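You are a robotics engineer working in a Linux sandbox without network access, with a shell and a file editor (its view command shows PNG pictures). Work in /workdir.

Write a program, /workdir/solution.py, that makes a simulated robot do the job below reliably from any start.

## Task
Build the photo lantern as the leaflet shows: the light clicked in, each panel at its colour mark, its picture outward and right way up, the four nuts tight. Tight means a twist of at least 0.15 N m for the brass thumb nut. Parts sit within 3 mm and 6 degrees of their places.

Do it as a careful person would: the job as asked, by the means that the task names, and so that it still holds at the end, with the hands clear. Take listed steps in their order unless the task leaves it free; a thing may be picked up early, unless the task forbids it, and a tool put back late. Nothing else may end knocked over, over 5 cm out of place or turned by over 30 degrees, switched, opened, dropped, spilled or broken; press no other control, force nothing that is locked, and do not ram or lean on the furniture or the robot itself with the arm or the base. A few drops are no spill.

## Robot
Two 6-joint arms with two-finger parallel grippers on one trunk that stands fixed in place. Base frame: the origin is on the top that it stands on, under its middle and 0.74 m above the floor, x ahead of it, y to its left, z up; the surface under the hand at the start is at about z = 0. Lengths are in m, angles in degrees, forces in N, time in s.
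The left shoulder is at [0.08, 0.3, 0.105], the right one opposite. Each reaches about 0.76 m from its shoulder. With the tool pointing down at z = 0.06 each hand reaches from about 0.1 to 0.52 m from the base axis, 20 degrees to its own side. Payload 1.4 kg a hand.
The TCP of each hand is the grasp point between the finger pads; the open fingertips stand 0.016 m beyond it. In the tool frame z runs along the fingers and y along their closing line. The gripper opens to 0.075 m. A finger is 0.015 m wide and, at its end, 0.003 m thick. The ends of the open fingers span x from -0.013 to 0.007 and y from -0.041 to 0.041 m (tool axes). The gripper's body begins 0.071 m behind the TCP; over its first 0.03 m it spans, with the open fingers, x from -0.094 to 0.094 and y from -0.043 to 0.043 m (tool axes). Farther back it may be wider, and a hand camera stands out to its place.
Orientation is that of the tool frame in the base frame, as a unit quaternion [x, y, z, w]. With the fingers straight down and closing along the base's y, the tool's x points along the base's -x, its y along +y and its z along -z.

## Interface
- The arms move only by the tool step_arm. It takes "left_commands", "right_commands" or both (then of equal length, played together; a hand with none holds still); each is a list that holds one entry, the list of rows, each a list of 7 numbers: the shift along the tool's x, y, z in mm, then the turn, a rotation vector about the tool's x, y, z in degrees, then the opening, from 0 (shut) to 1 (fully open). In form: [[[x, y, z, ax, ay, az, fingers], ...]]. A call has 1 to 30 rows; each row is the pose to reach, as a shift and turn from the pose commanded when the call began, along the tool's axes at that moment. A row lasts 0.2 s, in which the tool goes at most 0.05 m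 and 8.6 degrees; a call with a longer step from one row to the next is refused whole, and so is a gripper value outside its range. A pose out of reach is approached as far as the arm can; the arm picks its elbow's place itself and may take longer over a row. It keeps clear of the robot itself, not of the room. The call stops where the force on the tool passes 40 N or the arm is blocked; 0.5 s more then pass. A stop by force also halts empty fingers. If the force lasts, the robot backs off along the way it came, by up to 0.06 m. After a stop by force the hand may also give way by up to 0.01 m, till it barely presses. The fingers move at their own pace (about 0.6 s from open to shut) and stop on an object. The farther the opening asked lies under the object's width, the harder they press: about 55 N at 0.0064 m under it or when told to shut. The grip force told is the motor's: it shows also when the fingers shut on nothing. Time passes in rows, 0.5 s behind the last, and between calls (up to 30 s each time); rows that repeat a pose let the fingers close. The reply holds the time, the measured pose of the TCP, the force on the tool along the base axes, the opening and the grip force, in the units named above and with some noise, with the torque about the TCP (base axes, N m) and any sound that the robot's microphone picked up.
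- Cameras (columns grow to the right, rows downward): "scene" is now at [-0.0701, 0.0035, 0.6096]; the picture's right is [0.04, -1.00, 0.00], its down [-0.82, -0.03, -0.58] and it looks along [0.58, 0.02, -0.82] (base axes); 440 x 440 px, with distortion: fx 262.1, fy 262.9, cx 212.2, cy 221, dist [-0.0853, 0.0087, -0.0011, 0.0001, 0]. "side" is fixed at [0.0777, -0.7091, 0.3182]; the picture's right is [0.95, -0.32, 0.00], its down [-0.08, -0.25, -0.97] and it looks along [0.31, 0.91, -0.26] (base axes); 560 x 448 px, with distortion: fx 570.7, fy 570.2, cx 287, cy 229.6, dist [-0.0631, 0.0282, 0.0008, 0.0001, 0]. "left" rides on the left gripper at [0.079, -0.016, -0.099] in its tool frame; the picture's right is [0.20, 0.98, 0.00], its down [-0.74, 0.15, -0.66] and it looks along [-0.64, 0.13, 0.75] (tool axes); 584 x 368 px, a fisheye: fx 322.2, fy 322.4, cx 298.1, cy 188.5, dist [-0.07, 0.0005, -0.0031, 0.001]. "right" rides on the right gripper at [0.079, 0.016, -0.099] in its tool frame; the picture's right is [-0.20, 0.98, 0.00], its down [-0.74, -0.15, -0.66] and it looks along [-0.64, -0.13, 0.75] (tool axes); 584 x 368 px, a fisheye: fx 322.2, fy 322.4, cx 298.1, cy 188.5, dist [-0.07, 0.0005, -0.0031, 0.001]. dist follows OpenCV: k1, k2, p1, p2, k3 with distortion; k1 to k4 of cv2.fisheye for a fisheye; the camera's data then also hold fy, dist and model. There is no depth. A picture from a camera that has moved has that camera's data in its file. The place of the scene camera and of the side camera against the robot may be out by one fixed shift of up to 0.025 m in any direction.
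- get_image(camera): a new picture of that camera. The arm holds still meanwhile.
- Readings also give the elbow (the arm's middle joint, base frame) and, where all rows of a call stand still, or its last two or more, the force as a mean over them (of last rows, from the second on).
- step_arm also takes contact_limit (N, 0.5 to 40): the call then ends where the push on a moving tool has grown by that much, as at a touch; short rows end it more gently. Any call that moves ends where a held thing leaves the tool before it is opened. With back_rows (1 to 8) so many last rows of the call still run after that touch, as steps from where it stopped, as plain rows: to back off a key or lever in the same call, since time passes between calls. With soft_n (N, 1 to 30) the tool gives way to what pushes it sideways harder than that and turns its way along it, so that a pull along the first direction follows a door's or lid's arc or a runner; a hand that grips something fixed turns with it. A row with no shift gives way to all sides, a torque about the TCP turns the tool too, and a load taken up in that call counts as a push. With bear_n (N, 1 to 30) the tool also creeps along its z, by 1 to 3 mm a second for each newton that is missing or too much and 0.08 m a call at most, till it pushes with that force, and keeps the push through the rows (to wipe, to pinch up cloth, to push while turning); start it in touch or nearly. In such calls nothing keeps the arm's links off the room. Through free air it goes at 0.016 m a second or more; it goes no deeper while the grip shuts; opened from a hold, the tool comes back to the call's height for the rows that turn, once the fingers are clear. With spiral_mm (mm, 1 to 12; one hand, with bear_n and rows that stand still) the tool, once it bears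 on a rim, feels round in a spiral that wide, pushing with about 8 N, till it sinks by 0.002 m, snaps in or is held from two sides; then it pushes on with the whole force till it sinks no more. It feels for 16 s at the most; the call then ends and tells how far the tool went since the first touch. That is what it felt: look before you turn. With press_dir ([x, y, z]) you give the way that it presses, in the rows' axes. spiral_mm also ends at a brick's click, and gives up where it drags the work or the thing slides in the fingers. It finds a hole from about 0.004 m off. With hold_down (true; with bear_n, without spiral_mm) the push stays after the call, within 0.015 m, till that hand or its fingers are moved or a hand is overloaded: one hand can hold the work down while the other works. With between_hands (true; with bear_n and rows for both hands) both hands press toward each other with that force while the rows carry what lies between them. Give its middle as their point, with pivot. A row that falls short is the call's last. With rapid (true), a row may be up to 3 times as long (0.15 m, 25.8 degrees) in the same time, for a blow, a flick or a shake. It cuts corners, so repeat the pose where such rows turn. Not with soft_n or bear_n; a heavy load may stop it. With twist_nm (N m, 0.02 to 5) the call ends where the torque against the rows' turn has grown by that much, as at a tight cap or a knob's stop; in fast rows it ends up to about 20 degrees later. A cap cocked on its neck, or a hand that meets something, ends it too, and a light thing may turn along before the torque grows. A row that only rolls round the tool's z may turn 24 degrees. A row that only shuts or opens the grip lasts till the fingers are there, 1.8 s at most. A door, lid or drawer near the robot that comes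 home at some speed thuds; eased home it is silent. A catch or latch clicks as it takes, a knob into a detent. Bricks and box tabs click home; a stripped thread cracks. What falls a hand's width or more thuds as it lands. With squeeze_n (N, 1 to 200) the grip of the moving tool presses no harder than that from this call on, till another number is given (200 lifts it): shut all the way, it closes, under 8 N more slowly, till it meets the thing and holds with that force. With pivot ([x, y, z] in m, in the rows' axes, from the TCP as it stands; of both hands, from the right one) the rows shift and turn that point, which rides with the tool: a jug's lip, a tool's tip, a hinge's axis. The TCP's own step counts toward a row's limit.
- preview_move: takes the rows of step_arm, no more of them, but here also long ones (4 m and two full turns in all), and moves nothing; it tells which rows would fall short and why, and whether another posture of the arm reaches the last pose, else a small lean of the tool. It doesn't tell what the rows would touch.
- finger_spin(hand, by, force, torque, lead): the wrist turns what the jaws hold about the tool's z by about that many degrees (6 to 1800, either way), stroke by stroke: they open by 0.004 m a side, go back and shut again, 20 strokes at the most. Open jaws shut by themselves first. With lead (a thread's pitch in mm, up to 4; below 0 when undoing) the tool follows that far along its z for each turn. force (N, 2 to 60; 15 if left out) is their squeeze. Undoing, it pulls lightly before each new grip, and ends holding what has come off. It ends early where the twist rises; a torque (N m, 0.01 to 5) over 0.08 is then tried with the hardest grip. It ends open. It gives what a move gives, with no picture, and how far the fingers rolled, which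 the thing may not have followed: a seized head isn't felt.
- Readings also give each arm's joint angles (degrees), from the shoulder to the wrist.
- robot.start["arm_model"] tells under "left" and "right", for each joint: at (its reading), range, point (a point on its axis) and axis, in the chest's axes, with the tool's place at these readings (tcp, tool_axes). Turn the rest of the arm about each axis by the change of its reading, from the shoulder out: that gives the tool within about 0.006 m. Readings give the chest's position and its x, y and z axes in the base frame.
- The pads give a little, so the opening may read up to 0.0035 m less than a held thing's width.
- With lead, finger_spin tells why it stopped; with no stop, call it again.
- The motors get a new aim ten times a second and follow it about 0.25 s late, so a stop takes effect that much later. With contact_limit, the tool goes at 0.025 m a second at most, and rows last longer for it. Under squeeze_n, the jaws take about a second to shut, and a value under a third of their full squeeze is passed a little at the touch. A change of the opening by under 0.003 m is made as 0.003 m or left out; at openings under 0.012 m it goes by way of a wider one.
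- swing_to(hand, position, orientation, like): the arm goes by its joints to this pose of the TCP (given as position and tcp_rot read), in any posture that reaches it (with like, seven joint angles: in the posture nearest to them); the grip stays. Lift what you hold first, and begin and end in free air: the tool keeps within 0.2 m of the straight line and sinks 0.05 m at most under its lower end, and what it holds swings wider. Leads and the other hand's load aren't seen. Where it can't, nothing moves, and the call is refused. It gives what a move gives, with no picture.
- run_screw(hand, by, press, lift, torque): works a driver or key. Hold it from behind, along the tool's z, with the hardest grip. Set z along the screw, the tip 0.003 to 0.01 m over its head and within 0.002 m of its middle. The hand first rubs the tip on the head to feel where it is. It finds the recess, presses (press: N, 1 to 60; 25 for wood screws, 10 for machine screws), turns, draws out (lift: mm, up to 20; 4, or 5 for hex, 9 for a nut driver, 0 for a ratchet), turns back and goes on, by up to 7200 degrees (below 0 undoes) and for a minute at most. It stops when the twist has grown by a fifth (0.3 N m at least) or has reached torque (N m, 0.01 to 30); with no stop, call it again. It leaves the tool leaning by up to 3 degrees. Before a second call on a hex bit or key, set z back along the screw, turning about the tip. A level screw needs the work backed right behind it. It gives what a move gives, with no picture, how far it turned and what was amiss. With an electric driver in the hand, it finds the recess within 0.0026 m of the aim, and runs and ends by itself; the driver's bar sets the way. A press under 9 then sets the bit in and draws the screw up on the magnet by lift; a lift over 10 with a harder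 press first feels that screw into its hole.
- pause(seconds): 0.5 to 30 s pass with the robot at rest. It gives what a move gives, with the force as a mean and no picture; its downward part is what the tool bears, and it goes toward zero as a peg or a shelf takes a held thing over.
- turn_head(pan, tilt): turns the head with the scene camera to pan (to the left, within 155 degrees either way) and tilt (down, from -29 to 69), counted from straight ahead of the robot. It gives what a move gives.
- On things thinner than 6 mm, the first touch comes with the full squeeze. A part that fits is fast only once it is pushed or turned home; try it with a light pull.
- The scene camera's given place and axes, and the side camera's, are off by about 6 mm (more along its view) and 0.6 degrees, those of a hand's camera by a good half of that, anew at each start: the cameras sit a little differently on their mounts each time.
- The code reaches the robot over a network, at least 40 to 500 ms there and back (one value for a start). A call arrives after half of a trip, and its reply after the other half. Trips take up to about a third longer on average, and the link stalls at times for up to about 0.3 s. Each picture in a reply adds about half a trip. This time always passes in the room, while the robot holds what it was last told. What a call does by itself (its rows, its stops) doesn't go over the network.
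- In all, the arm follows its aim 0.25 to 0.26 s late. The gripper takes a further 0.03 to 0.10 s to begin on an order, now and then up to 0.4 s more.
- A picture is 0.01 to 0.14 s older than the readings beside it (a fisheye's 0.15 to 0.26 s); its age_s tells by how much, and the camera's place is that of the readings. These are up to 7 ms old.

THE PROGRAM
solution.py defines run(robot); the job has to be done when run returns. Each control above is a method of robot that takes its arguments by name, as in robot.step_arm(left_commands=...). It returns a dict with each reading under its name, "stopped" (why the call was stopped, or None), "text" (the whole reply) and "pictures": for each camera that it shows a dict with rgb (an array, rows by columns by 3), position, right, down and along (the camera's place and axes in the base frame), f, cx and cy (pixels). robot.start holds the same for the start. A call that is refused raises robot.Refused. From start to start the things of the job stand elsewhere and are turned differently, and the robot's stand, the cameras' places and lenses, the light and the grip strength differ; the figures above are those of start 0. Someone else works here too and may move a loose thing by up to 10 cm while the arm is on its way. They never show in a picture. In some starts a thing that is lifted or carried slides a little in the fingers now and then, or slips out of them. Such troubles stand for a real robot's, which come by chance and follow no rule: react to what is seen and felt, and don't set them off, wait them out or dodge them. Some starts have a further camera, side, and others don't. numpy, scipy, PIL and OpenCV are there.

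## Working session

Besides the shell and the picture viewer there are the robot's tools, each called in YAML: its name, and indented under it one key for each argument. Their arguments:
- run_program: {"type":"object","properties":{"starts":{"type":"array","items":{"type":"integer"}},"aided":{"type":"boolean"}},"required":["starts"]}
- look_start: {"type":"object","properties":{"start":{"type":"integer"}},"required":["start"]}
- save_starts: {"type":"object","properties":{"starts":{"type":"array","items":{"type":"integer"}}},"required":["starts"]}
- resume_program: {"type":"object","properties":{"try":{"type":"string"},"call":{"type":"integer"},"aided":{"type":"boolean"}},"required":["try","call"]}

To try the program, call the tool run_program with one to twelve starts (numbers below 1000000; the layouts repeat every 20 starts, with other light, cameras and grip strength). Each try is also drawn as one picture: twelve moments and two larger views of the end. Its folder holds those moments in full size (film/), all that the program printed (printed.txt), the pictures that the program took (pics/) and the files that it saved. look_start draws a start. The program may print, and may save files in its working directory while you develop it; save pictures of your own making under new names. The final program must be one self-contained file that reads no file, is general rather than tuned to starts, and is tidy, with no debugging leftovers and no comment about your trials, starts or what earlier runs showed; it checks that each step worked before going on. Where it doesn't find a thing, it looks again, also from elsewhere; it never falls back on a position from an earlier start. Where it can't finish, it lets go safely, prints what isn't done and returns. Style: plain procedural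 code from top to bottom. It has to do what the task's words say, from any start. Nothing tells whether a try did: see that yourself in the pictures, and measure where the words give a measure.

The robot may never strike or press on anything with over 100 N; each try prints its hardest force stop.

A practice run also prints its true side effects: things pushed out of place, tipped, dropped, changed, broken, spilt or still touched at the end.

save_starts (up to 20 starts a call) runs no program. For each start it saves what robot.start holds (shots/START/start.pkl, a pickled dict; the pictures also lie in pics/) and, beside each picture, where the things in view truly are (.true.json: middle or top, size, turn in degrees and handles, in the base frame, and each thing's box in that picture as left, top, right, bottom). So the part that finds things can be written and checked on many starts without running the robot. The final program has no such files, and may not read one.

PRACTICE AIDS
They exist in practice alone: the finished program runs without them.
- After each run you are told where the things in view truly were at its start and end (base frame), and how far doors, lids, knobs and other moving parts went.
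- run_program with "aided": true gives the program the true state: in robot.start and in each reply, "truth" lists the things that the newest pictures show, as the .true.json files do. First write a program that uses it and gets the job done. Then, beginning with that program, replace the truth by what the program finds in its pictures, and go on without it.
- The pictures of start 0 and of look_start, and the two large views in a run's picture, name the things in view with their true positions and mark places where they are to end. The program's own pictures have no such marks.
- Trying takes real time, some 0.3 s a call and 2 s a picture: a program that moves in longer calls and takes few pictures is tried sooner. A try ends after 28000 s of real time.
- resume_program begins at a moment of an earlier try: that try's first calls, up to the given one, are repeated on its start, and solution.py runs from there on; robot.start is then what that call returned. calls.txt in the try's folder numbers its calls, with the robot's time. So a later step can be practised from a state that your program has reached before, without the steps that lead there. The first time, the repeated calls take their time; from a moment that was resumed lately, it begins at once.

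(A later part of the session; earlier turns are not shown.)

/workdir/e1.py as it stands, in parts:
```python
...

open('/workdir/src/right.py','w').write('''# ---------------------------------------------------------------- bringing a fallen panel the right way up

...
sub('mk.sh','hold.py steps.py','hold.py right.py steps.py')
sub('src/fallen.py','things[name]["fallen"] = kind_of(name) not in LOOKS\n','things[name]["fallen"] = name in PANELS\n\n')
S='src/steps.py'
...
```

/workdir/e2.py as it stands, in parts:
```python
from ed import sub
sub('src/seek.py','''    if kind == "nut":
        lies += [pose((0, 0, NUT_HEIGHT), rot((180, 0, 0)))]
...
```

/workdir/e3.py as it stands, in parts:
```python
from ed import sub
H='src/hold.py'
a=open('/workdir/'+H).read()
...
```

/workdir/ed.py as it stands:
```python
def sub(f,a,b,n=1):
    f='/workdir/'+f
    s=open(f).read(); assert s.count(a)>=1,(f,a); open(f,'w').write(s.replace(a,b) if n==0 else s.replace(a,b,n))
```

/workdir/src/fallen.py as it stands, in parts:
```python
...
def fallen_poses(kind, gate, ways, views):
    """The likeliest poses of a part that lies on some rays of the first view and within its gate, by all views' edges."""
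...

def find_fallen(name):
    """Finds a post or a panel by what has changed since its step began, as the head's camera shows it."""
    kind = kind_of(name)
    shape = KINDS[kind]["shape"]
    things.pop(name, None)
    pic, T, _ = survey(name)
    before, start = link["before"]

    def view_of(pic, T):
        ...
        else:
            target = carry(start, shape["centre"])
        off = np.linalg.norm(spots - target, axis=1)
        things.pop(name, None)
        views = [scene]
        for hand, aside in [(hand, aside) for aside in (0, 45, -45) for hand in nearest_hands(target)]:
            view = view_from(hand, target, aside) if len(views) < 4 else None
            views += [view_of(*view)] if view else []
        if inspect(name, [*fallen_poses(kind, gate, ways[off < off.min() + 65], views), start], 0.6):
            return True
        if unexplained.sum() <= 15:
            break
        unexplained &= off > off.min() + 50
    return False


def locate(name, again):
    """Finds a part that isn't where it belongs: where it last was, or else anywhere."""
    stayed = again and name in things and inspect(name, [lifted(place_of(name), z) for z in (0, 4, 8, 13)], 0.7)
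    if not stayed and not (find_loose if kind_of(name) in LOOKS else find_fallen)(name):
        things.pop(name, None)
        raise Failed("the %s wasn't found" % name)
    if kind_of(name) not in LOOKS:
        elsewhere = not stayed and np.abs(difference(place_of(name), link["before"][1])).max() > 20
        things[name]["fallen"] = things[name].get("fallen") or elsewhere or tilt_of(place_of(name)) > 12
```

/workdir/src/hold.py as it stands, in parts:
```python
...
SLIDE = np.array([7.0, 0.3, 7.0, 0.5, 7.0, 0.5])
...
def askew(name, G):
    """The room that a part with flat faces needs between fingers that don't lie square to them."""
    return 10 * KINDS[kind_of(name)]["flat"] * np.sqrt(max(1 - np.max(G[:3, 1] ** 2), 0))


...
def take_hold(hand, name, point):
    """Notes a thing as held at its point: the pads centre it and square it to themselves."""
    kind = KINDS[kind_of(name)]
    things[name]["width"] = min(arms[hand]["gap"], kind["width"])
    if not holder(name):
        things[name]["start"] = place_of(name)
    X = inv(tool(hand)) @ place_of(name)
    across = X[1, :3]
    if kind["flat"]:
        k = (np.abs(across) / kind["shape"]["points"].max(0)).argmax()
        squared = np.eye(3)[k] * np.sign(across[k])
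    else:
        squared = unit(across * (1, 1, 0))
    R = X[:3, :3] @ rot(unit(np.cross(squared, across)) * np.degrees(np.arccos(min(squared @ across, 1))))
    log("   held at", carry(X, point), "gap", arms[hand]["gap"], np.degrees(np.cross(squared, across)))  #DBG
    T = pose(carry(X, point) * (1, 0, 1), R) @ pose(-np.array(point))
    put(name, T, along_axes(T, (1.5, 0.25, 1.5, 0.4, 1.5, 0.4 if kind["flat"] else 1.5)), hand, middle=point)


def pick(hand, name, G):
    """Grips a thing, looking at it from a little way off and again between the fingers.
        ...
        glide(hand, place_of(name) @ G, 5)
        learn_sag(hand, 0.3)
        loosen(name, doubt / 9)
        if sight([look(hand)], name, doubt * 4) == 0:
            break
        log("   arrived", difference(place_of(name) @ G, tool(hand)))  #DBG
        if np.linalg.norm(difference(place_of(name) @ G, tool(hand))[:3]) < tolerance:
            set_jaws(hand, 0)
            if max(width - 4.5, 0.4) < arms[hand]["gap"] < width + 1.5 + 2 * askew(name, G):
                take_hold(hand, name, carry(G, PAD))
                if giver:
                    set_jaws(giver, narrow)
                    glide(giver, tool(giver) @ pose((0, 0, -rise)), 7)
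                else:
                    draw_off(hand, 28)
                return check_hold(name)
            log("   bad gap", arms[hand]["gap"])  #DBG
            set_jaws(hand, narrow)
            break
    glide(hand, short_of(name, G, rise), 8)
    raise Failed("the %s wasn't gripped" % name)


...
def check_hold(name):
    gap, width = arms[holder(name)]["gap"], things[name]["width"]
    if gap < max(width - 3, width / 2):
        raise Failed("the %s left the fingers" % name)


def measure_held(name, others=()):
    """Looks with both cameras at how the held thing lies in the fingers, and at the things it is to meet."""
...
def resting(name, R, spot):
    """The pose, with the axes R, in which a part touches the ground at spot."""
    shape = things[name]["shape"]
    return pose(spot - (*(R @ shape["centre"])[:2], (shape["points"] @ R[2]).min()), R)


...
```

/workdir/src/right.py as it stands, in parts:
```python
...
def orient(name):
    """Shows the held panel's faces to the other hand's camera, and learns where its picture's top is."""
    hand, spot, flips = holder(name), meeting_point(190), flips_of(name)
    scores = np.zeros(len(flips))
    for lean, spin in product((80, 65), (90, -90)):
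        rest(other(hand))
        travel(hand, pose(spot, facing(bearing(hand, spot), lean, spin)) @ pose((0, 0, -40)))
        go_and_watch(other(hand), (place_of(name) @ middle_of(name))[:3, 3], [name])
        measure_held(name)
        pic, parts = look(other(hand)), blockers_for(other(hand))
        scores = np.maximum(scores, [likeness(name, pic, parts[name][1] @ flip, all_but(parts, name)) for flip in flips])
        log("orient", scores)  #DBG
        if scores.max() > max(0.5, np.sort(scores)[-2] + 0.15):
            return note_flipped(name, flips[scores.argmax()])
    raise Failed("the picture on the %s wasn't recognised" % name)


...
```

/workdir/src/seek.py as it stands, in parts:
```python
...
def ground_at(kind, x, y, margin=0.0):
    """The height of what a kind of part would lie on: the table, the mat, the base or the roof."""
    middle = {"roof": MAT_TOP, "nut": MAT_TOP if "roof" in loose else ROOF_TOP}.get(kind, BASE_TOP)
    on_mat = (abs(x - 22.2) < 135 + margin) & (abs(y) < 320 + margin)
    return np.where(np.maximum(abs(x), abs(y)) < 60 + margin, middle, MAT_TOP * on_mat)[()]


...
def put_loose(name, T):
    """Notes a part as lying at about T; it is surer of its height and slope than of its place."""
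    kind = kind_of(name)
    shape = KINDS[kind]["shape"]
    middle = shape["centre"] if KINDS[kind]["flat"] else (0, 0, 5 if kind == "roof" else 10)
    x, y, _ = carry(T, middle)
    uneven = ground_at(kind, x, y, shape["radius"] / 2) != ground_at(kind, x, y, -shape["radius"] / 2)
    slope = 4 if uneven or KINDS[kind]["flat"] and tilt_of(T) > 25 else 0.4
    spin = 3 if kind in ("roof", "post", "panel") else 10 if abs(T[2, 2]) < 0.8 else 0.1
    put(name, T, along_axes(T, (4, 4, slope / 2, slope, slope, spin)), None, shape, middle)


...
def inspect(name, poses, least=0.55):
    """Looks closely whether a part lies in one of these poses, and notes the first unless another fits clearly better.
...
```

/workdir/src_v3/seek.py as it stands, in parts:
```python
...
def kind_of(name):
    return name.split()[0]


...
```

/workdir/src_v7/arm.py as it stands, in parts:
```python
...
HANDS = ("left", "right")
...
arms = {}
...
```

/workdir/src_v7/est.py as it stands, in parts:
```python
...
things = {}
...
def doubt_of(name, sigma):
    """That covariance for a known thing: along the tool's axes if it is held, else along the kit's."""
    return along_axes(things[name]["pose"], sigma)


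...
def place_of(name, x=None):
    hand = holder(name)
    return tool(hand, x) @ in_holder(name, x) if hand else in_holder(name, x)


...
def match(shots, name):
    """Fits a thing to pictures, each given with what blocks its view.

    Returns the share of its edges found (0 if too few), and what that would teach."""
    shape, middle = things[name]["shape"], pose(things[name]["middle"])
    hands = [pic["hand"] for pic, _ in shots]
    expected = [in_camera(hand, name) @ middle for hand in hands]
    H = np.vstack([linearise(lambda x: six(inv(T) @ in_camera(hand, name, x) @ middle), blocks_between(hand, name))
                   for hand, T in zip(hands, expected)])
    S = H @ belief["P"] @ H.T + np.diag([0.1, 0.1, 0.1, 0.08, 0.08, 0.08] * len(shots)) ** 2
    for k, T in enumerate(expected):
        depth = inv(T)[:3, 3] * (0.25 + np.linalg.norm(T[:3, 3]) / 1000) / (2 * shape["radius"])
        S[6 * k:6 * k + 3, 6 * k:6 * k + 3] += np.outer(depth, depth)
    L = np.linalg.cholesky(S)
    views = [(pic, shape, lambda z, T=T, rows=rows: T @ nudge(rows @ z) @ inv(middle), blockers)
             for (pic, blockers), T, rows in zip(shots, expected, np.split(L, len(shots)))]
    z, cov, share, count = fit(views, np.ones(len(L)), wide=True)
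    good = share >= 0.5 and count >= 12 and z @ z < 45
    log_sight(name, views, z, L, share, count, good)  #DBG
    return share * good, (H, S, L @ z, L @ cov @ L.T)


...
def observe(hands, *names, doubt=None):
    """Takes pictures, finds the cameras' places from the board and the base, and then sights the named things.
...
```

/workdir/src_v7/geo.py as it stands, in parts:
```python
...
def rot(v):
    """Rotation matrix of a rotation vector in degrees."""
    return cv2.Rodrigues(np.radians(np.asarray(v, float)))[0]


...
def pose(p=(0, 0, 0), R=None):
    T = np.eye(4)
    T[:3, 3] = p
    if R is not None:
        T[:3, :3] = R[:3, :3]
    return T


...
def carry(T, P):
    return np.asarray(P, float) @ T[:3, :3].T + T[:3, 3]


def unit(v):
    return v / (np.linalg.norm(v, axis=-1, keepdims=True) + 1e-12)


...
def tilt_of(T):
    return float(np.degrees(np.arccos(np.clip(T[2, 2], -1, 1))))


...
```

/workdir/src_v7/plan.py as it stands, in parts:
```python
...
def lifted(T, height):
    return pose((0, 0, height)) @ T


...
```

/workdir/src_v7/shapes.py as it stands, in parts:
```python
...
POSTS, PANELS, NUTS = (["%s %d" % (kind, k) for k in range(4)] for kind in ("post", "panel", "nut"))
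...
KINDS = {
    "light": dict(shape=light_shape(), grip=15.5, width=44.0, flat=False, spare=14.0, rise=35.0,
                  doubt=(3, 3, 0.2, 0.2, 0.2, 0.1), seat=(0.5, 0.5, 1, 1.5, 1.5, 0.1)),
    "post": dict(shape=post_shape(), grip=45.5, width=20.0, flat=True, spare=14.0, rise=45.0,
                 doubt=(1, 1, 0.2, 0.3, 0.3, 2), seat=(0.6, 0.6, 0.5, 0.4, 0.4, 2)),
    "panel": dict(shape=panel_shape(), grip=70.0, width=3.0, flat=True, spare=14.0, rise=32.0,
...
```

```bash
cd /workdir && cat lg.py sv.py tru.py | head -70; N=40 python3 lg.py 028_start143 308 329 "retake,CHECKP,route,home,board,base"; N=30 python3 lg.py 028_start148 140 160 "retake,CHECKP,route,home,board,base"
```

```text
"""lg.py run first last [skipwords]: compact log"""
import sys,re
run,a,b=sys.argv[1],int(sys.argv[2]),int(sys.argv[3]);skip=sys.argv[4].split(',') if len(sys.argv)>4 else []
import glob,os
f=run if os.path.isfile(run) else sorted(glob.glob(f'runs/{run}*/log.txt'),key=len)[0]
out=[];homes=[];n=0
for l in open(f):
    m=re.match(r'\[(\d+)\] +(.*)',l)
    if not m:
        if a<=n<=b and re.match(r'\S*(Error|Failed)',l):out.append(l.strip()[:150])
        continue
    n,t=int(m[1]),m[2]
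    if not a<=n<=b or any(w in t for w in skip+['route','Traceback']):continue
    if re.match(r'sight \w+ (base|board) ok',t) and 'allsight' not in skip:continue
    t=re.sub(r' +',' ',t).replace('[ ','[').replace(' ]',']').replace('out of reach, approached as far as the arm can','OOR')
    t=re.sub(r'(\d\.\d\d)\d+',r'\1',t)
    if t.startswith('home'):homes.append(t);continue
    if homes:out.append(f'  homes x{len(homes)}: {homes[-1]}');homes=[]
    if out and t[:30]==out[-1].split(' ',1)[-1][:30] and 'TEXT' in t:continue
    out.append(f'{n} {t[:150]}')
print('\n'.join(out[:int(os.environ.get('N',70))]))
"""sv.py run word first last [zoom] [cols]: draws the sightings of things whose name holds word between calls first..last"""
import sys
from replay import *
import dev,cv2
run,word,a,b=sys.argv[1],sys.argv[2],int(sys.argv[3]),int(sys.argv[4])
size=int(sys.argv[5]) if len(sys.argv)>5 else 480
cols=int(sys.argv[6]) if len(sys.argv)>6 else 3
ims=[]
def hook(g,pic,name,view,z,good):
    if word in name and a<=pic.get('n',0)<=b:
        _,shape,place,bl=view;T=place(z);E=g['visible_pieces'](pic,shape,T,bl)
        if not len(E):return
        uv,n,tr=g['find_edges'](pic,E,T,2);p=g['project'](pic,g['carry'](T,E[:,:3]));ok=(abs(((uv-p)*n).sum(1))<.9)&(tr>.15)
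        c=(p.min(0)+p.max(0))/2;r=max((p.max(0)-p.min(0)).max()/2+12,25);zz=size/2/r
        raw=dev.draw(pic,[],zz,(c[0]-r,c[1]-r,c[0]+r,c[1]+r))
        im=dev.draw(pic,[(E[ok],T,(0,255,0)),(E[~ok],T,(0,0,255))],zz,(c[0]-r,c[1]-r,c[0]+r,c[1]+r))
        cv2.putText(im,f"{pic['n']} {pic['hand']} {name} {'ok' if good else 'BAD'} {ok.mean():.2f}",(4,16),0,.5,(255,255,0),1)
        if os.environ.get('RAW'):ims.append(raw)
        ims.append(im)
try:replay(run,hook,upto=b+1)
except Exception as e:print('ERR',repr(e))
dev.tile(ims,cols);print(len(ims))
"""tru.py run word first last: the true poses of things in the replies"""
import sys,replay,glob,numpy as np
st,calls=replay.load(sorted(glob.glob('runs/'+sys.argv[1]+'*'),key=len)[0]);last=None
off=int(sys.argv[5]) if len(sys.argv)>5 else 0
for i in range(int(sys.argv[3])-1-off,min(int(sys.argv[4])-off,len(calls))):
    t=[(o['name'].split()[-1][:4] if 'panel' not in o['name'] else o['name'][:3],*[round(x*1000) for x in o['centre']],int(o.get('yaw',0)),o.get('tilt')) for o in calls[i][2].get('truth',[]) if any(w in o['name'] for w in sys.argv[2].split(','))]
    if t and t!=last:print(i+1+off,str(t).replace("'","").replace(',',''));last=t
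308 fallen 4 0.34 [-70.86 98.53 20.15] 90
308 watch left ['post 3'] [-576.46 -108.58 14. 182.51 0.]
311 inspect post 3 3 0.53 [0.75 0.73 0.59 0.56]
311 sight l post 3 ok 0.75 97 z2=3.9 [-3. -0.3 -3.1 1.1 -1.5 -4.1]
311 sight l post 3 ok 0.57 47 z2=12.6 [2.7 2.5 -2.9 -0.3 0.1 30.1]
311 grip post 3 1.0 left fingers [-0.14 -0.32 -0.94] [14.57 5.3 35.5]
314 sight l post 3 ok 0.53 43 z2=4.9 [-0.2 1.1 -0.3 -1.3 0.2 1.6]
314 sight l post 3 ok 0.60 49 z2=7.0 [-1.3 0.6 -0.9 -1. -0.4 3.]
318 sight l post 3 ok 0.61 60 z2=3.1 [-0.8 -0.2 -0.8 0.3 -0.5 0.7]
318 sight l post 3 ok 0.59 58 z2=2.2 [-0.8 -0.2 -0.8 0.3 -0.7 0.9]
318 arrived [1.44 1.03 -1.14 -0.71 -0. 0.3]
319 held at [-1.96 1.99 10.25] gap 20.0 [0.07 -0. 18.68]
320 hand over left 0.4 None
320 hand over left 1 (array([39.26, -29.52, 227.21, -39.72, -50.49, 70.35]), array([-7.5, -0. , 77.5]))
324 sight l post 3 BAD 0.26 22 z2=13.0 [4.3 0.7 1.1 -0.7 -0.4 0.]
324 sight l post 3 BAD 0.41 35 z2=13.2 [4.8 1.4 1.3 -0.9 -6.6 -0.1]
324 FAILED the post 3 isn't seen in the fingers
324 hand over left 0.4 None
324 hand over left 1 (array([39.2 , -29.55, 227.21, -39.72, -50.49, 70.35]), array([-7.5, -0. , 77.5]))
328 sight l post 3 BAD 0.35 29 z2=7.9 [3.4 0.7 -0.7 -0.7 1. -0.]
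328 sight l post 3 BAD 0.45 38 z2=18.7 [3. 1.7 1.1 -1.1 -6.7 -0.2]
328 FAILED the post 3 isn't seen in the fingers
328 hand over left 0.4 None
328 hand over left 1 (array([39.15, -29.59, 227.21, -39.72, -50.49, 70.35]), array([-7.5, -0. , 77.5]))
140 fallen 4 0.13 [75.16 128. 54.65] 1
140 watch left ['post 1'] [-245.06 44.96 14. 212.51 0.]
143 inspect post 1 0 0.92 [0.92 0.89 0.82 0.8]
143 sight l post 1 ok 0.92 94 z2=5.4 [0.1 2.5 -0.2 -0.4 -0.6 4.4]
143 sight l post 1 ok 0.90 92 z2=2.6 [0.3 2.9 -0.5 -0.5 -0.8 4.6]
143 grip post 1 0.74 left fingers [0.26 -0.33 -0.91] [-3.2 3.82 79.45]
146 sight l post 1 ok 0.95 69 z2=3.1 [-0.4 -1.7 0.4 -0. 0.1 0.8]
150 sight l post 1 ok 0.94 67 z2=1.0 [-0.5 -0.1 0.3 -0.1 0. 0.4]
150 arrived [-0.42 0.02 0.23 -0.03 0.15 0.29]
151 held at [-2.26 -0.26 6.89] gap 27.0 [0. -0.11 36.62]
152 hand over left 1.0 (array([-57.36, -35.12, 254.82, 76.66, 62.23, -40.2]), array([-6.35, 0. , 68.46]))
156 sight l post 1 BAD 0.30 27 z2=3.0 [0.3 -0.9 0.8 -0.4 0.1 0.1]
156 sight l post 1 BAD 0.44 40 z2=7.1 [0.7 -3.1 4.6 -10. 0.4 -0.3]
156 FAILED the post 1 isn't seen in the fingers
156 hand over left 1.0 (array([-57.48, -35.09, 254.82, 76.66, 62.23, -40.2]), array([-6.35, 0. , 68.46]))
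160 sight l post 1 BAD 0.29 26 z2=3.2 [0.2 -2.8 0.5 -2. 0.2 0.]
160 sight l post 1 BAD 0.36 32 z2=12.0 [0.2 15.5 10.9 -4. 1.2 -0.3]
160 FAILED the post 1 isn't seen in the fingers
160 hand over left 1.0 (array([-57.5 , -35.11, 254.82, 76.66, 62.23, -40.2]), array([-6.35, 0. , 68.46]))
```

```bash
cd /workdir && export OMP_NUM_THREADS=1 && cat replay.py | head -40; python3 tru.py 028_start143 post 308 325 | cut -c1-200 | tail -5; time RAW=1 python3 sv.py runs/028_start143 post 309 325 260 6
```

```text
"""replay(run_dir, hook=None, sol=None, upto=None): runs the run's solution.py (or sol) against the recorded replies. returns globals"""
import sys,pickle,numpy as np,os
class End(BaseException):pass
def load(run):
    f=open(run+'/log.pkl','rb');st=pickle.load(f);calls=[]
    if isinstance(st,tuple):return st
    while True:
        try:calls.append(pickle.load(f))
        except Exception:return st,calls
def replay(run,hook=None,sol=None,upto=None,patch=None,before=None):
    run=os.path.abspath(run);g={};f=sol or run+'/solution.py';exec(compile(open(f).read(),f,'exec'),g)
    st,calls=load(run)
    os.makedirs('/tmp/replay',exist_ok=True);g['DBG']['logfile']='/tmp/replay/log.txt';open('/tmp/replay/log.txt','w')
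    g['DBG']['hook']=(lambda *a:hook(g,*a)) if hook else (lambda *a:None)
    class R:
        start=st;Refused=ValueError;i=0
        def __getattr__(s,k):
            def call(**kw):
                if R.i>=len(calls) or (upto and R.i+g['DBG'].get('first',0)>=upto):raise End()
                if before:before(g,R.i+g['DBG'].get('first',0),k,kw)
                c=calls[R.i];R.i+=1
                if c[0]!=k:print('replay diverges at',R.i,k,c[0]);raise End()
                return c[2]
            return call
    if patch:patch(g)
    cwd=os.getcwd();os.chdir('/tmp/replay')
    rec=g['Recorder'](R());g['link']['robot']=rec
    try:g['main'](rec)
    except End:pass
    finally:os.chdir(cwd)
    return g
308 [(post 211 129 20 -118 90) (post 328 75 68 -91 0) (post 238 -15 68 90 180) (post 328 -15 68 -90 0)]
319 [(post 212 129 22 -118 90) (post 328 75 68 -91 0) (post 238 -15 68 90 180) (post 328 -15 68 -90 0)]
320 [(post 211 129 47 -118 90) (post 328 75 68 -91 0) (post 238 -15 68 90 180) (post 328 -15 68 -90 0)]
322 [(post 283 0 245 -40 59) (post 328 75 68 -91 0) (post 238 -15 68 90 180) (post 328 -15 68 -90 0)]
42
real	1m43.532s
user	1m43.326s
sys	0m1.305s
```

View /workdir/view/a.png

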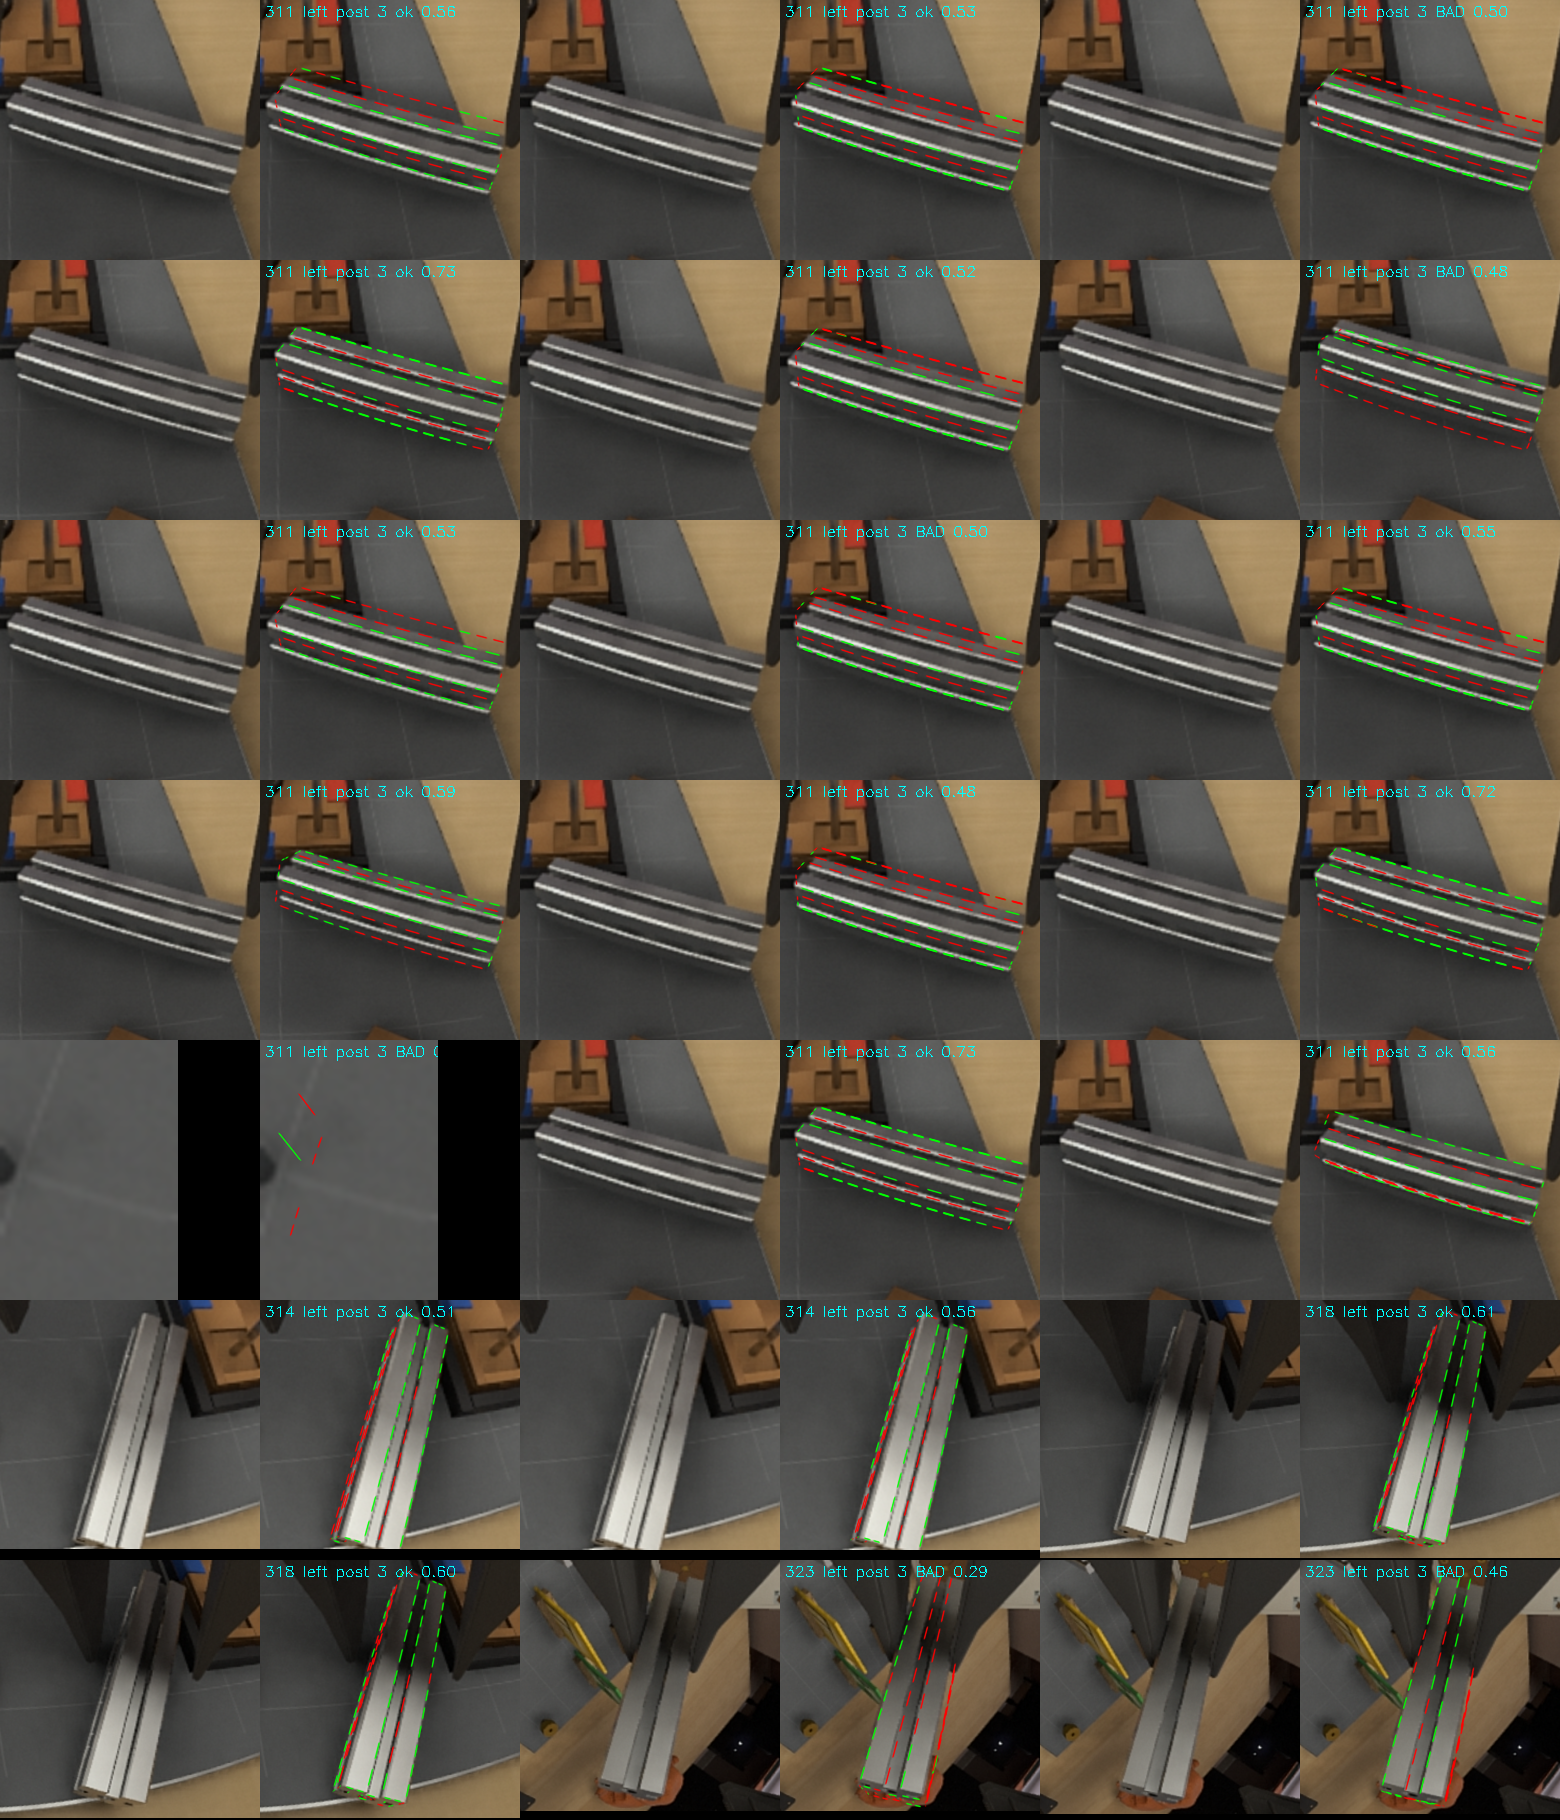

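```bash
cd /workdir && S="retake,CHECKP,route,home,board,base,watch,fallen"; N=26 python3 lg.py 028_start144 218 250 $S; echo; python3 tru.py 028_start144 post 218 245 | cut -c1-120 | head -5; N=16 python3 lg.py 028_start146 152 176 $S; echo; N=22 python3 lg.py 028_start141 132 180 $S;  python3 tru.py 028_start141 post 132 178 | cut -c1-140 | head -4; echo; N=12 python3 lg.py 028_start145 225 243 $S; echo;  N=12 python3 lg.py 028_start153 258 275 $S; python3 tru.py 028_start153 post 249 275 | cut -c1-140 | head -3
```

```text
218 inspect post 2 0 0.70 [0.72 0.71 0.71 0.71]
218 sight r post 2 ok 0.70 54 z2=4.0 [-1.5 -0.7 -5.1 -1.4 -0.2 5.1]
218 sight r post 2 ok 0.71 56 z2=2.3 [-1.7 -0.6 -5.2 -1.6 -0.3 5.9]
218 grip post 2 1.0 left fingers [0.04 -0.03 -1.] [11.5 -0. 71.5]
223 sight l post 2 ok 0.53 23 z2=2.4 [0.4 -0. 1.4 1.6 0.6 -0.1]
223 sight l post 2 ok 0.53 24 z2=0.5 [-0.1 -0.1 2. 1.6 0.3 0.1]
227 sight l post 2 BAD 0.36 24 z2=1.6 [-0. 0.5 0.4 -0. 0.1 -0.9]
227 sight l post 2 BAD 0.28 19 z2=0.7 [0.2 -0.9 0.9 -0.3 0.1 0.9]
228 FAILED the post 2 wasn't gripped
233 inspect post 2 0 0.72 [0.72 0.71 0.69 0.]
233 sight r post 2 ok 0.72 65 z2=0.3 [0.2 -0.8 -0.9 -1. -0.2 0.9]
233 sight r post 2 ok 0.72 65 z2=0.2 [0.2 -0.8 -1. -1. -0.2 1.]
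233 grip post 2 1.0 left fingers [-0.06 -0.35 -0.94] [11.49 -0. 35.55]
238 sight l post 2 ok 0.51 42 z2=1.1 [0.3 -1. 0.7 0.1 0.1 0.9]
238 sight l post 2 ok 0.60 65 z2=1.7 [0. -1.2 0.7 0.8 0.2 1.9]
242 sight l post 2 BAD 0.44 40 z2=3.3 [-0.1 -0.5 0. 0.9 0.3 0.6]
242 sight l post 2 BAD 0.48 43 z2=0.9 [-0.2 -0.5 0.1 1. 0.3 0.7]
243 FAILED the post 2 wasn't gripped
248 inspect post 2 0 0.71 [0.72 0.67 0.66 0.]
248 sight r post 2 ok 0.72 56 z2=1.1 [-1.5 2.8 -1.3 -0.9 -0.5 -1.2]
248 sight r post 2 ok 0.72 56 z2=0.8 [-1.7 3. -1.4 -1.1 -0.6 -1.3]
248 grip post 2 1.0 left fingers [0.03 -0.02 -1.] [11.5 -0. 55.5]

218 [(post 457 130 56 -90 0) (post 427 -18 20 -76 90) (post 457 200 56 -90 0) (post 378 -65 68 180 0)]
152 sight r post 1 ok 0.51 46 z2=2.4 [0.3 -0.2 -0.5 -0.1 -0.1 0.5]
152 sight r post 1 ok 0.58 52 z2=1.6 [0.4 -0.2 -0.6 -0.1 -0.1 1.]
152 arrived [0.07 -0.18 -0.44 0.24 -0.42 0.11]
153 TEXT ['stops so far: 1']
153 held at [-1.93 -1.59 10.58] gap 20.0 [0. -0.07 19.52]
154 TEXT ['stops so far: 1']
154 hand over right 1.0 (array([-21.23, -0.11, 222.03, -64.7 , 33.31, 148.55]), array([-0. , -6.35, 68.46]))
156 TEXT ['stops so far: 1']
160 sight r post 1 BAD 0.38 21 z2=6.1 [-0.6 2.8 -1.4 0.2 0.1 -0.]
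160 sight r post 1 ok 0.68 38 z2=9.4 [-1.1 7.5 2.9 4.6 -0.8 0.1]
160 MOVED post 1 [-1.1 7.48 2.91 4.57 -0.79 0.11]
160 sight r post 1 ok 0.73 41 z2=1.9 [-0.2 -0.1 0.3 1.7 -0.1 0.]
162 TEXT ['stops so far: 1']
164 sight l post 1 BAD 0.40 41 z2=14.7 [-5.2 0.5 0.3 -0. 1.6 0.3]
164 sight l post 1 BAD 0.49 50 z2=6.3 [-5.7 1.1 -0.4 -0.3 1.6 1.8]
164 FAILED the post 1 wasn't where it had been

132 inspect post 1 4 0.74 [0.8 0.76 0.76 0.76]
132 sight l post 1 ok 0.80 66 z2=1.9 [0.1 0.8 2.3 0.5 -0.4 4.8]
132 sight l post 1 ok 0.51 35 z2=6.2 [0.9 -2. 2.3 -0.7 -0.8 21.]
132 grip post 1 0.84 left fingers [0.25 -0.64 -0.73] [6.81 8.11 6.]
135 sight l post 1 BAD 0.42 30 z2=0.2 [0.1 -0.3 0.1 -0.6 -0.7 0.]
135 sight l post 1 BAD 0.42 30 z2=0.1 [0.1 -0.4 0. -0.5 -0.8 0.]
135 FAILED the post 1 wasn't where it had been
138 inspect post 1 0 0.0 [0. 0. 0. 0.]
144 inspect post 1 0 0.62 [0.66 0.62 0.62 0.]
150 scene 0.78 [0.1 0.02 -0.14 -0. -0.01 0.01]
150 spots roof [[-48.0, 276.0, 1.7]]
150 spots nut [[-73.7, -203.8, 2.8], [-50.0, -105.1, 2.8], [-65.8, -284.8, 2.7], [-152.8, -227.0, 1.9]]
167 inspect post 1 5 0.82 [0.88 0.86 0.86 0.86]
167 sight l post 1 ok 0.88 92 z2=6.9 [3.6 -4.5 -2.7 4.1 1.3 -1.2]
167 sight l post 1 ok 0.89 87 z2=3.7 [4.8 -5.5 -2.2 3.7 0.8 -0.8]
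167 grip post 1 1.0 left fingers [0.45 -0.5 -0.74] [0. 10.59 6.]
170 sight l post 1 ok 0.62 44 z2=6.8 [-2. 2.1 -0.4 1.4 3.1 -0.9]
170 sight l post 1 ok 0.67 47 z2=3.3 [-1.8 1.7 0.2 1.6 3.3 -0.8]
174 sight l post 1 BAD 0.47 42 z2=2.4 [-0.2 -0.8 0.7 0.2 0.1 0.1]
174 sight l post 1 BAD 0.32 17 z2=15.0 [-7.7 -0.2 0.7 -0.6 -1.6 0.]
175 FAILED the post 1 wasn't gripped
178 inspect post 1 0 0.76 [0.77 0.77 0.77 0.74]
132 [(post 407 180 56 -90 0) (post 345 180 56 -90 0) (post 407 250 56 -90 0) (post 325 166 20 -136 90)]

225 inspect post 2 5 0.80 [0.85 0.81 0.81 0.81]
225 sight l post 2 ok 0.85 106 z2=8.8 [0.7 1.9 -9.3 -1.6 1.1 6.1]
225 sight l post 2 ok 0.85 106 z2=5.6 [0.9 2.2 -9.6 -1.8 1.3 6.5]
225 grip post 2 0.52 right fingers [-0.02 0.44 -0.9] [4.75 -13.04 66.32]
231 sight r post 2 ok 0.67 22 z2=1.1 [-0.8 -0.8 1. 0.3 -0.4 0.1]
231 sight r post 2 ok 0.67 22 z2=0.5 [-0.9 -0.5 1.7 0.1 -0.5 0.2]
236 sight r post 2 BAD 0.39 30 z2=4.5 [-1. 0.1 0.1 0. -0.5 0.8]
236 sight r post 2 BAD 0.42 32 z2=1.8 [-1.1 0.3 0.3 0.2 -0.6 1.1]
237 FAILED the post 2 wasn't gripped
242 inspect post 2 0 0.80 [0.82 0.8 0.8 0.]
242 sight l post 2 ok 0.80 99 z2=0.9 [1.5 1.6 -1.8 -0.6 0.7 -0.1]
242 sight l post 2 ok 0.82 99 z2=0.6 [1.6 1.7 -1.9 -0.7 0.8 -0.1]

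258 inspect post 2 0 0.73 [0.73 0.72 0.7 0.57]
258 sight l post 2 ok 0.73 66 z2=0.0 [-0.3 0.1 0.2 -0. 0.1 -0.1]
258 sight l post 2 ok 0.73 66 z2=0.0 [-0.3 0.1 0.2 -0. 0.1 -0.2]
258 FAILED no way was found to hold the post 2
261 inspect post 2 0 0.84 [0.84 0.81 0.69 0.]
261 sight l post 2 ok 0.84 54 z2=1.7 [-3.3 -2. 1.7 -0.4 -2.4 -1.3]
261 sight l post 2 BAD 0.37 19 z2=5.3 [-2.8 5.3 -3.7 -9.7 -5.9 -1.3]
261 grip post 2 0.60 left fingers [-0.3 -0.37 -0.88] [4.75 -13.04 66.32]
264 sight l post 2 ok 0.79 59 z2=10.1 [3.1 2.3 -1.1 -0.6 1.5 0.6]
264 sight l post 2 ok 0.78 59 z2=2.0 [2.8 2.8 -0.1 -0.8 1.4 0.7]
268 sight l post 2 ok 0.70 59 z2=3.5 [-0.1 -0.7 -1.3 0.5 0.5 0.5]
268 sight l post 2 ok 0.76 64 z2=2.5 [-0.1 -0.7 -1.2 0.8 0.7 0.6]
249 [(post 407 180 56 -90 0) (post 362 57 24 -173 90) (post 407 250 56 -90 0) (post 328 -16 68 179 180)]
269 [(post 407 180 56 -90 0) (post 363 57 24 180 92) (post 407 250 56 -90 0) (post 328 -16 68 179 180)]
270 [(post 407 180 56 -90 0) (post 364 56 50 179 92) (post 407 250 56 -90 0) (post 328 -16 68 179 180)]
```

```bash
cd /workdir && sed -n '/^def find_edges/,$p' src/fit.py
```

```text
def find_edges(pic, E, T, reach):
    """For each piece: the edge's pixel, its normal, and how far it can be trusted (0 to 1)."""
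    uv, normal, offsets, g = edge_profiles(pic, E, T, reach)
    left, middle, right = g[:, :-2], g[:, 1:-1], g[:, 2:]
    score = np.where((middle > left) & (middle >= right), middle / (middle + 25), 0)
    score *= np.exp(-0.7 * (offsets[1:-1] / reach) ** 2)
    best = score.argmax(1)
    rows = np.arange(len(E))
    a, b, c = left[rows, best], middle[rows, best], right[rows, best]
    shift = offsets[best + 1] + 0.25 * (a - c) / np.minimum(a - 2 * b + c, -1e-6)
    trust = np.clip((b - 4) / 12, 0, 1) * (score[rows, best] > 0)
    return uv + normal * np.where(trust > 0, shift, 0)[:, None], normal, trust


def edge_maps(pic, blur):
    """Edge strength (0 to 1) across eight directions, spread over blur pixels."""
    key = ("maps", blur)
    if key not in pic:
        if "slopes" not in pic:
            image = cv2.GaussianBlur(colours(pic), (0, 0), 1.0)
            scale = contrast_gain(cv2.blur(image[..., 0], (9, 9)))[..., None] / 3
            dx, dy = cv2.Sobel(image, -1, 1, 0) * scale, cv2.Sobel(image, -1, 0, 1) * scale
            size = np.sqrt((dx * dx + dy * dy).sum(2))
            way = 0.5 * np.arctan2(2 * (dx * dy).sum(2), (dx * dx - dy * dy).sum(2))
            size = np.maximum(size - 4, 0)
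            pic["slopes"] = [size / (size + 15) * np.cos(way - k * np.pi / 8) ** 8 for k in range(8)]
        pic[key] = np.array([cv2.GaussianBlur(m, (0, 0), blur) - 0.7 * cv2.GaussianBlur(m, (0, 0), 2 * blur + 3)
                             for m in pic["slopes"]], np.float32)
    return pic[key]


def search(views, x, sigma, tries=1500):
    """The parameters near x at which the shapes lie best on the pictures' edges, found by sampling."""
    n = len(x)
    parts = []
    for pic, shape, place, blockers in views:
        E = visible_pieces(pic, shape, place(x), blockers)
        if len(E):
            E = E[:: len(E) // 260 + 1]
            uv, _, normal, _ = piece_geometry(pic, E, place(x))
            moves = np.array([(project(pic, carry(place(x + d * 0.1), E[:, :3])) - uv) * 10
                              for d in np.diag(sigma)], np.float32)
            way = np.round(np.arctan2(normal[:, 1], normal[:, 0]) * 8 / np.pi).astype(int) % 8
            parts.append((pic, uv.astype(np.float32), moves, way))
    if not parts:
        return x
    reach = max(np.sqrt((m ** 2).sum((0, 2)).mean()) for _, _, m, _ in parts)
    chance = np.random.default_rng(0)
    seeds = np.zeros((1, n))
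    spread = 1.1
    for blur in [b for b in (6.0, 3.0) if reach > 2 * b] + [1.5, 1.0]:
        draws = chance.standard_normal((tries, n)) * spread * chance.uniform(0.3, 1.2, (tries, 1))
        guesses = np.vstack([seeds, seeds[chance.integers(len(seeds), size=tries)] + draws]).astype(np.float32)
        score = -0.002 * (guesses ** 2).sum(1) / blur
        for pic, uv, moves, way in parts:
            maps = edge_maps(pic, blur)
            at = uv + np.tensordot(guesses, moves, 1) + 0.5
            column = np.clip(at[..., 0], 0, maps.shape[2] - 1).astype(int)
            row = np.clip(at[..., 1], 0, maps.shape[1] - 1).astype(int)
            score += maps[way, row, column].sum(1) / sum(len(p[1]) for p in parts)
        seeds = guesses[np.argsort(-score)[:12]]
        spread = min(spread * 0.6, 1.2 * blur / reach)
    return x + seeds[0] * sigma


def fit(views, sigma, start=None, reaches=(4, 3, 2), wide=False):
    """Fits parameters x, each expected within its sigma of zero, so that shapes lie on edges.

    A view is (picture, shape, place, blockers), where place(x) is the shape's pose in the camera.
    Returns x, its covariance, the share of edge pieces found and their number."""
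    sigma = np.array(sigma, float)
    x = np.zeros(len(sigma)) if start is None else np.array(start, float)
    if wide:
        x = search(views, x, sigma)
    prior = np.diag(sigma ** -2.0)
    stiffness, share, count = prior, 0.0, 0
    for reach in reaches:
        marks = []
        for pic, shape, place, blockers in views:
            E = visible_pieces(pic, shape, place(x), blockers)
            if len(E):
                marks.append((pic, E[:, :3], place, *find_edges(pic, E, place(x), reach)))
        if not marks:
            break
        trust = np.concatenate([m[5] for m in marks])

        def misses(y):
            return np.concatenate([((project(pic, carry(place(y), P)) - uv) * normal).sum(1)
                                   for pic, P, place, uv, normal, _ in marks])

        first = misses(x)
        slope = np.array([(misses(x + d * 0.01) - first) / (d.sum() * 0.01) for d in np.diag(sigma)]).T
        step = np.zeros(len(x))
        for scale in np.geomspace(reach / 2, max(0.45, reach / 5), 6):
            weight = trust / (1 + ((first + slope @ step) / scale) ** 2) ** 2 / 0.7 ** 2
            stiffness = slope.T @ (slope * weight[:, None]) + prior
            step = -np.linalg.solve(stiffness, slope.T @ (weight * first) + prior @ x)
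        x = x + step
        found = (np.abs(first + slope @ step) < 0.9) & (trust > 0.15)
        share, count = found.mean(), int(found.sum())
    return x, np.linalg.inv(stiffness), share, count
```

```bash
cd /workdir && python3 - <<'EOF'
from ed import sub
sub('src/est.py','''    good = share >= 0.5 and count''','''    glossy = name in POSTS and things[name].get("fallen")
    good = share >= (0.35 if glossy else 0.5) and count''')
sub('src/seek.py','''    slope = 4 if uneven or KINDS[kind]["flat"] and tilt_of(T) > 25 else 0.4
''','''    leaning = KINDS[kind]["flat"] and tilt_of(T) > 25 and np.abs(T[2, :3]).max() < 0.99999
    slope = 4 if uneven or leaning else 0.4
''')
sub('src/fallen.py','''def find_fallen(name):''','''def settled(name, T):
    """The pose in which a post or a panel lies flat on the ground, if T is close to that, and else T."""
    shape = KINDS[kind_of(name)]["shape"]
    k = np.abs(T[2, :2]).argmax()
    x, y, _ = carry(T, shape["centre"])
    R = swing(T[:3, k] * np.sign(T[2, k]), (0, 0, 1)) @ T[:3, :3]
    flat = resting(name, R, np.array([x, y, ground_at(kind_of(name), x, y)]))
    core = shape["points"] * (0, name in PANELS, 1)
    return flat if np.abs(carry(flat, core) - carry(T, core))[:, 2].max() < 6 else T


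def find_fallen(name):''')
sub('src/fallen.py','''        if inspect(name, [*fallen_poses(kind, gate, ways[off < off.min() + 65], views), start], 0.6):
''','''        poses = [settled(name, guess) for guess in fallen_poses(kind, gate, ways[off < off.min() + 65], views)]
        if inspect(name, [*poses, start], 0.6):
''')
sub('src/fallen.py','''    stayed = again and name in things and inspect(name, [lifted(place_of(name), z) for z in (0, 4, 8, 13)], 0.7)
''','''    stayed = again and name in things
    if stayed and things[name].get("fallen"):
        stayed = inspect(name, [settled(name, place_of(name))], 0.7)
    elif stayed:
        stayed = inspect(name, [lifted(place_of(name), height) for height in (0, 4, 8, 13)], 0.7)
''')
sub('src/hold.py','''    shape = things[name]["shape"]
    return pose(spot -''','''    shape = KINDS[kind_of(name)]["shape"]
    return pose(spot -''')
sub('src/hold.py','''    if kind["flat"]:
        k = (np''','''    if name in POSTS and arms[hand]["gap"] > 25:
        squared = unit(np.sign(across) * (1, 1, 0))
    elif kind["flat"]:
        k = (np''')
sub('src/hold.py','''    R = X[:3, :3] @ rot(unit(np.cross(squared, across)) * np.degrees(np.arccos(min(squared @ across, 1))))
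''','''    R = X[:3, :3] @ swing(squared, across)
''')
sub('src/hold.py','''            if max(width - 4.5, 0.4) < arms[hand]["gap"] < width + 1.5 + 2 * askew(name, G):
''','''            if max(width - 4.5, 0.4) < arms[hand]["gap"] < (narrow - 4 if things[name].get("fallen") else width + 1.5):
''')
sub('src/right.py','''    measure_held(name)
    pick(taker''','''    check_hold(name)
    observe(HANDS, name, doubt=doubt_of(name, SLIDE))
    pick(taker''')
EOF
cat src/geo.py | sed -n 1,70p; grep -n "askew" src/*.py
```

```text
# ---------------------------------------------------------------- poses and cameras

def rot(v):
    """Rotation matrix of a rotation vector in degrees."""
    return cv2.Rodrigues(np.radians(np.asarray(v, float)))[0]


def rvec(R):
    """Rotation vector, in degrees, of a rotation matrix or a pose."""
    R = R[:3, :3]
    twice_sine = np.array([R[2, 1] - R[1, 2], R[0, 2] - R[2, 0], R[1, 0] - R[0, 1]])
    size = np.sqrt(twice_sine @ twice_sine)
    if size < 1e-4 and R.trace() < 0:
        return np.degrees(cv2.Rodrigues(R)[0].ravel())
    return twice_sine * np.degrees(np.arctan2(size, R.trace() - 1)) / max(size, 1e-15)


def pose(p=(0, 0, 0), R=None):
    T = np.eye(4)
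    T[:3, 3] = p
    if R is not None:
        T[:3, :3] = R[:3, :3]
    return T


def inv(T):
    return pose(-T[:3, :3].T @ T[:3, 3], T[:3, :3].T)


def turn(yaw):
    return rot((0, 0, yaw))


def nudge(x):
    """Pose of six numbers: a shift in mm and a rotation vector in degrees."""
    return pose(x[:3], rot(x[3:6]))


def six(T):
    return np.r_[T[:3, 3], rvec(T)]


def carry(T, P):
    return np.asarray(P, float) @ T[:3, :3].T + T[:3, 3]


def unit(v):
    return v / (np.linalg.norm(v, axis=-1, keepdims=True) + 1e-12)


def wrap(angle, period=360.0):
    return (angle + period / 2) % period - period / 2


def heading(way):
    return np.degrees(np.arctan2(way[1], way[0]))


def tilt_of(T):
    return float(np.degrees(np.arccos(np.clip(T[2, 2], -1, 1))))


def stated_pose(pic):
    axes = np.array([pic["right"], pic["down"], pic["along"]], float).T
    return pose(np.array(pic["position"]) * 1000, Rotation.from_matrix(axes).as_matrix())


def project(pic, X):
    """Pixels of points given in the camera's frame."""
    k = pic["dist"]
src/hold.py:27:def askew(name, G):
src/hold.py:67:        room = (kind["width"] + min(kind["spare"], 12) + askew(name, G), around, (name, *close), best[0])
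src/hold.py:118:    narrow = width + kind["spare"] + askew(name, G)
```

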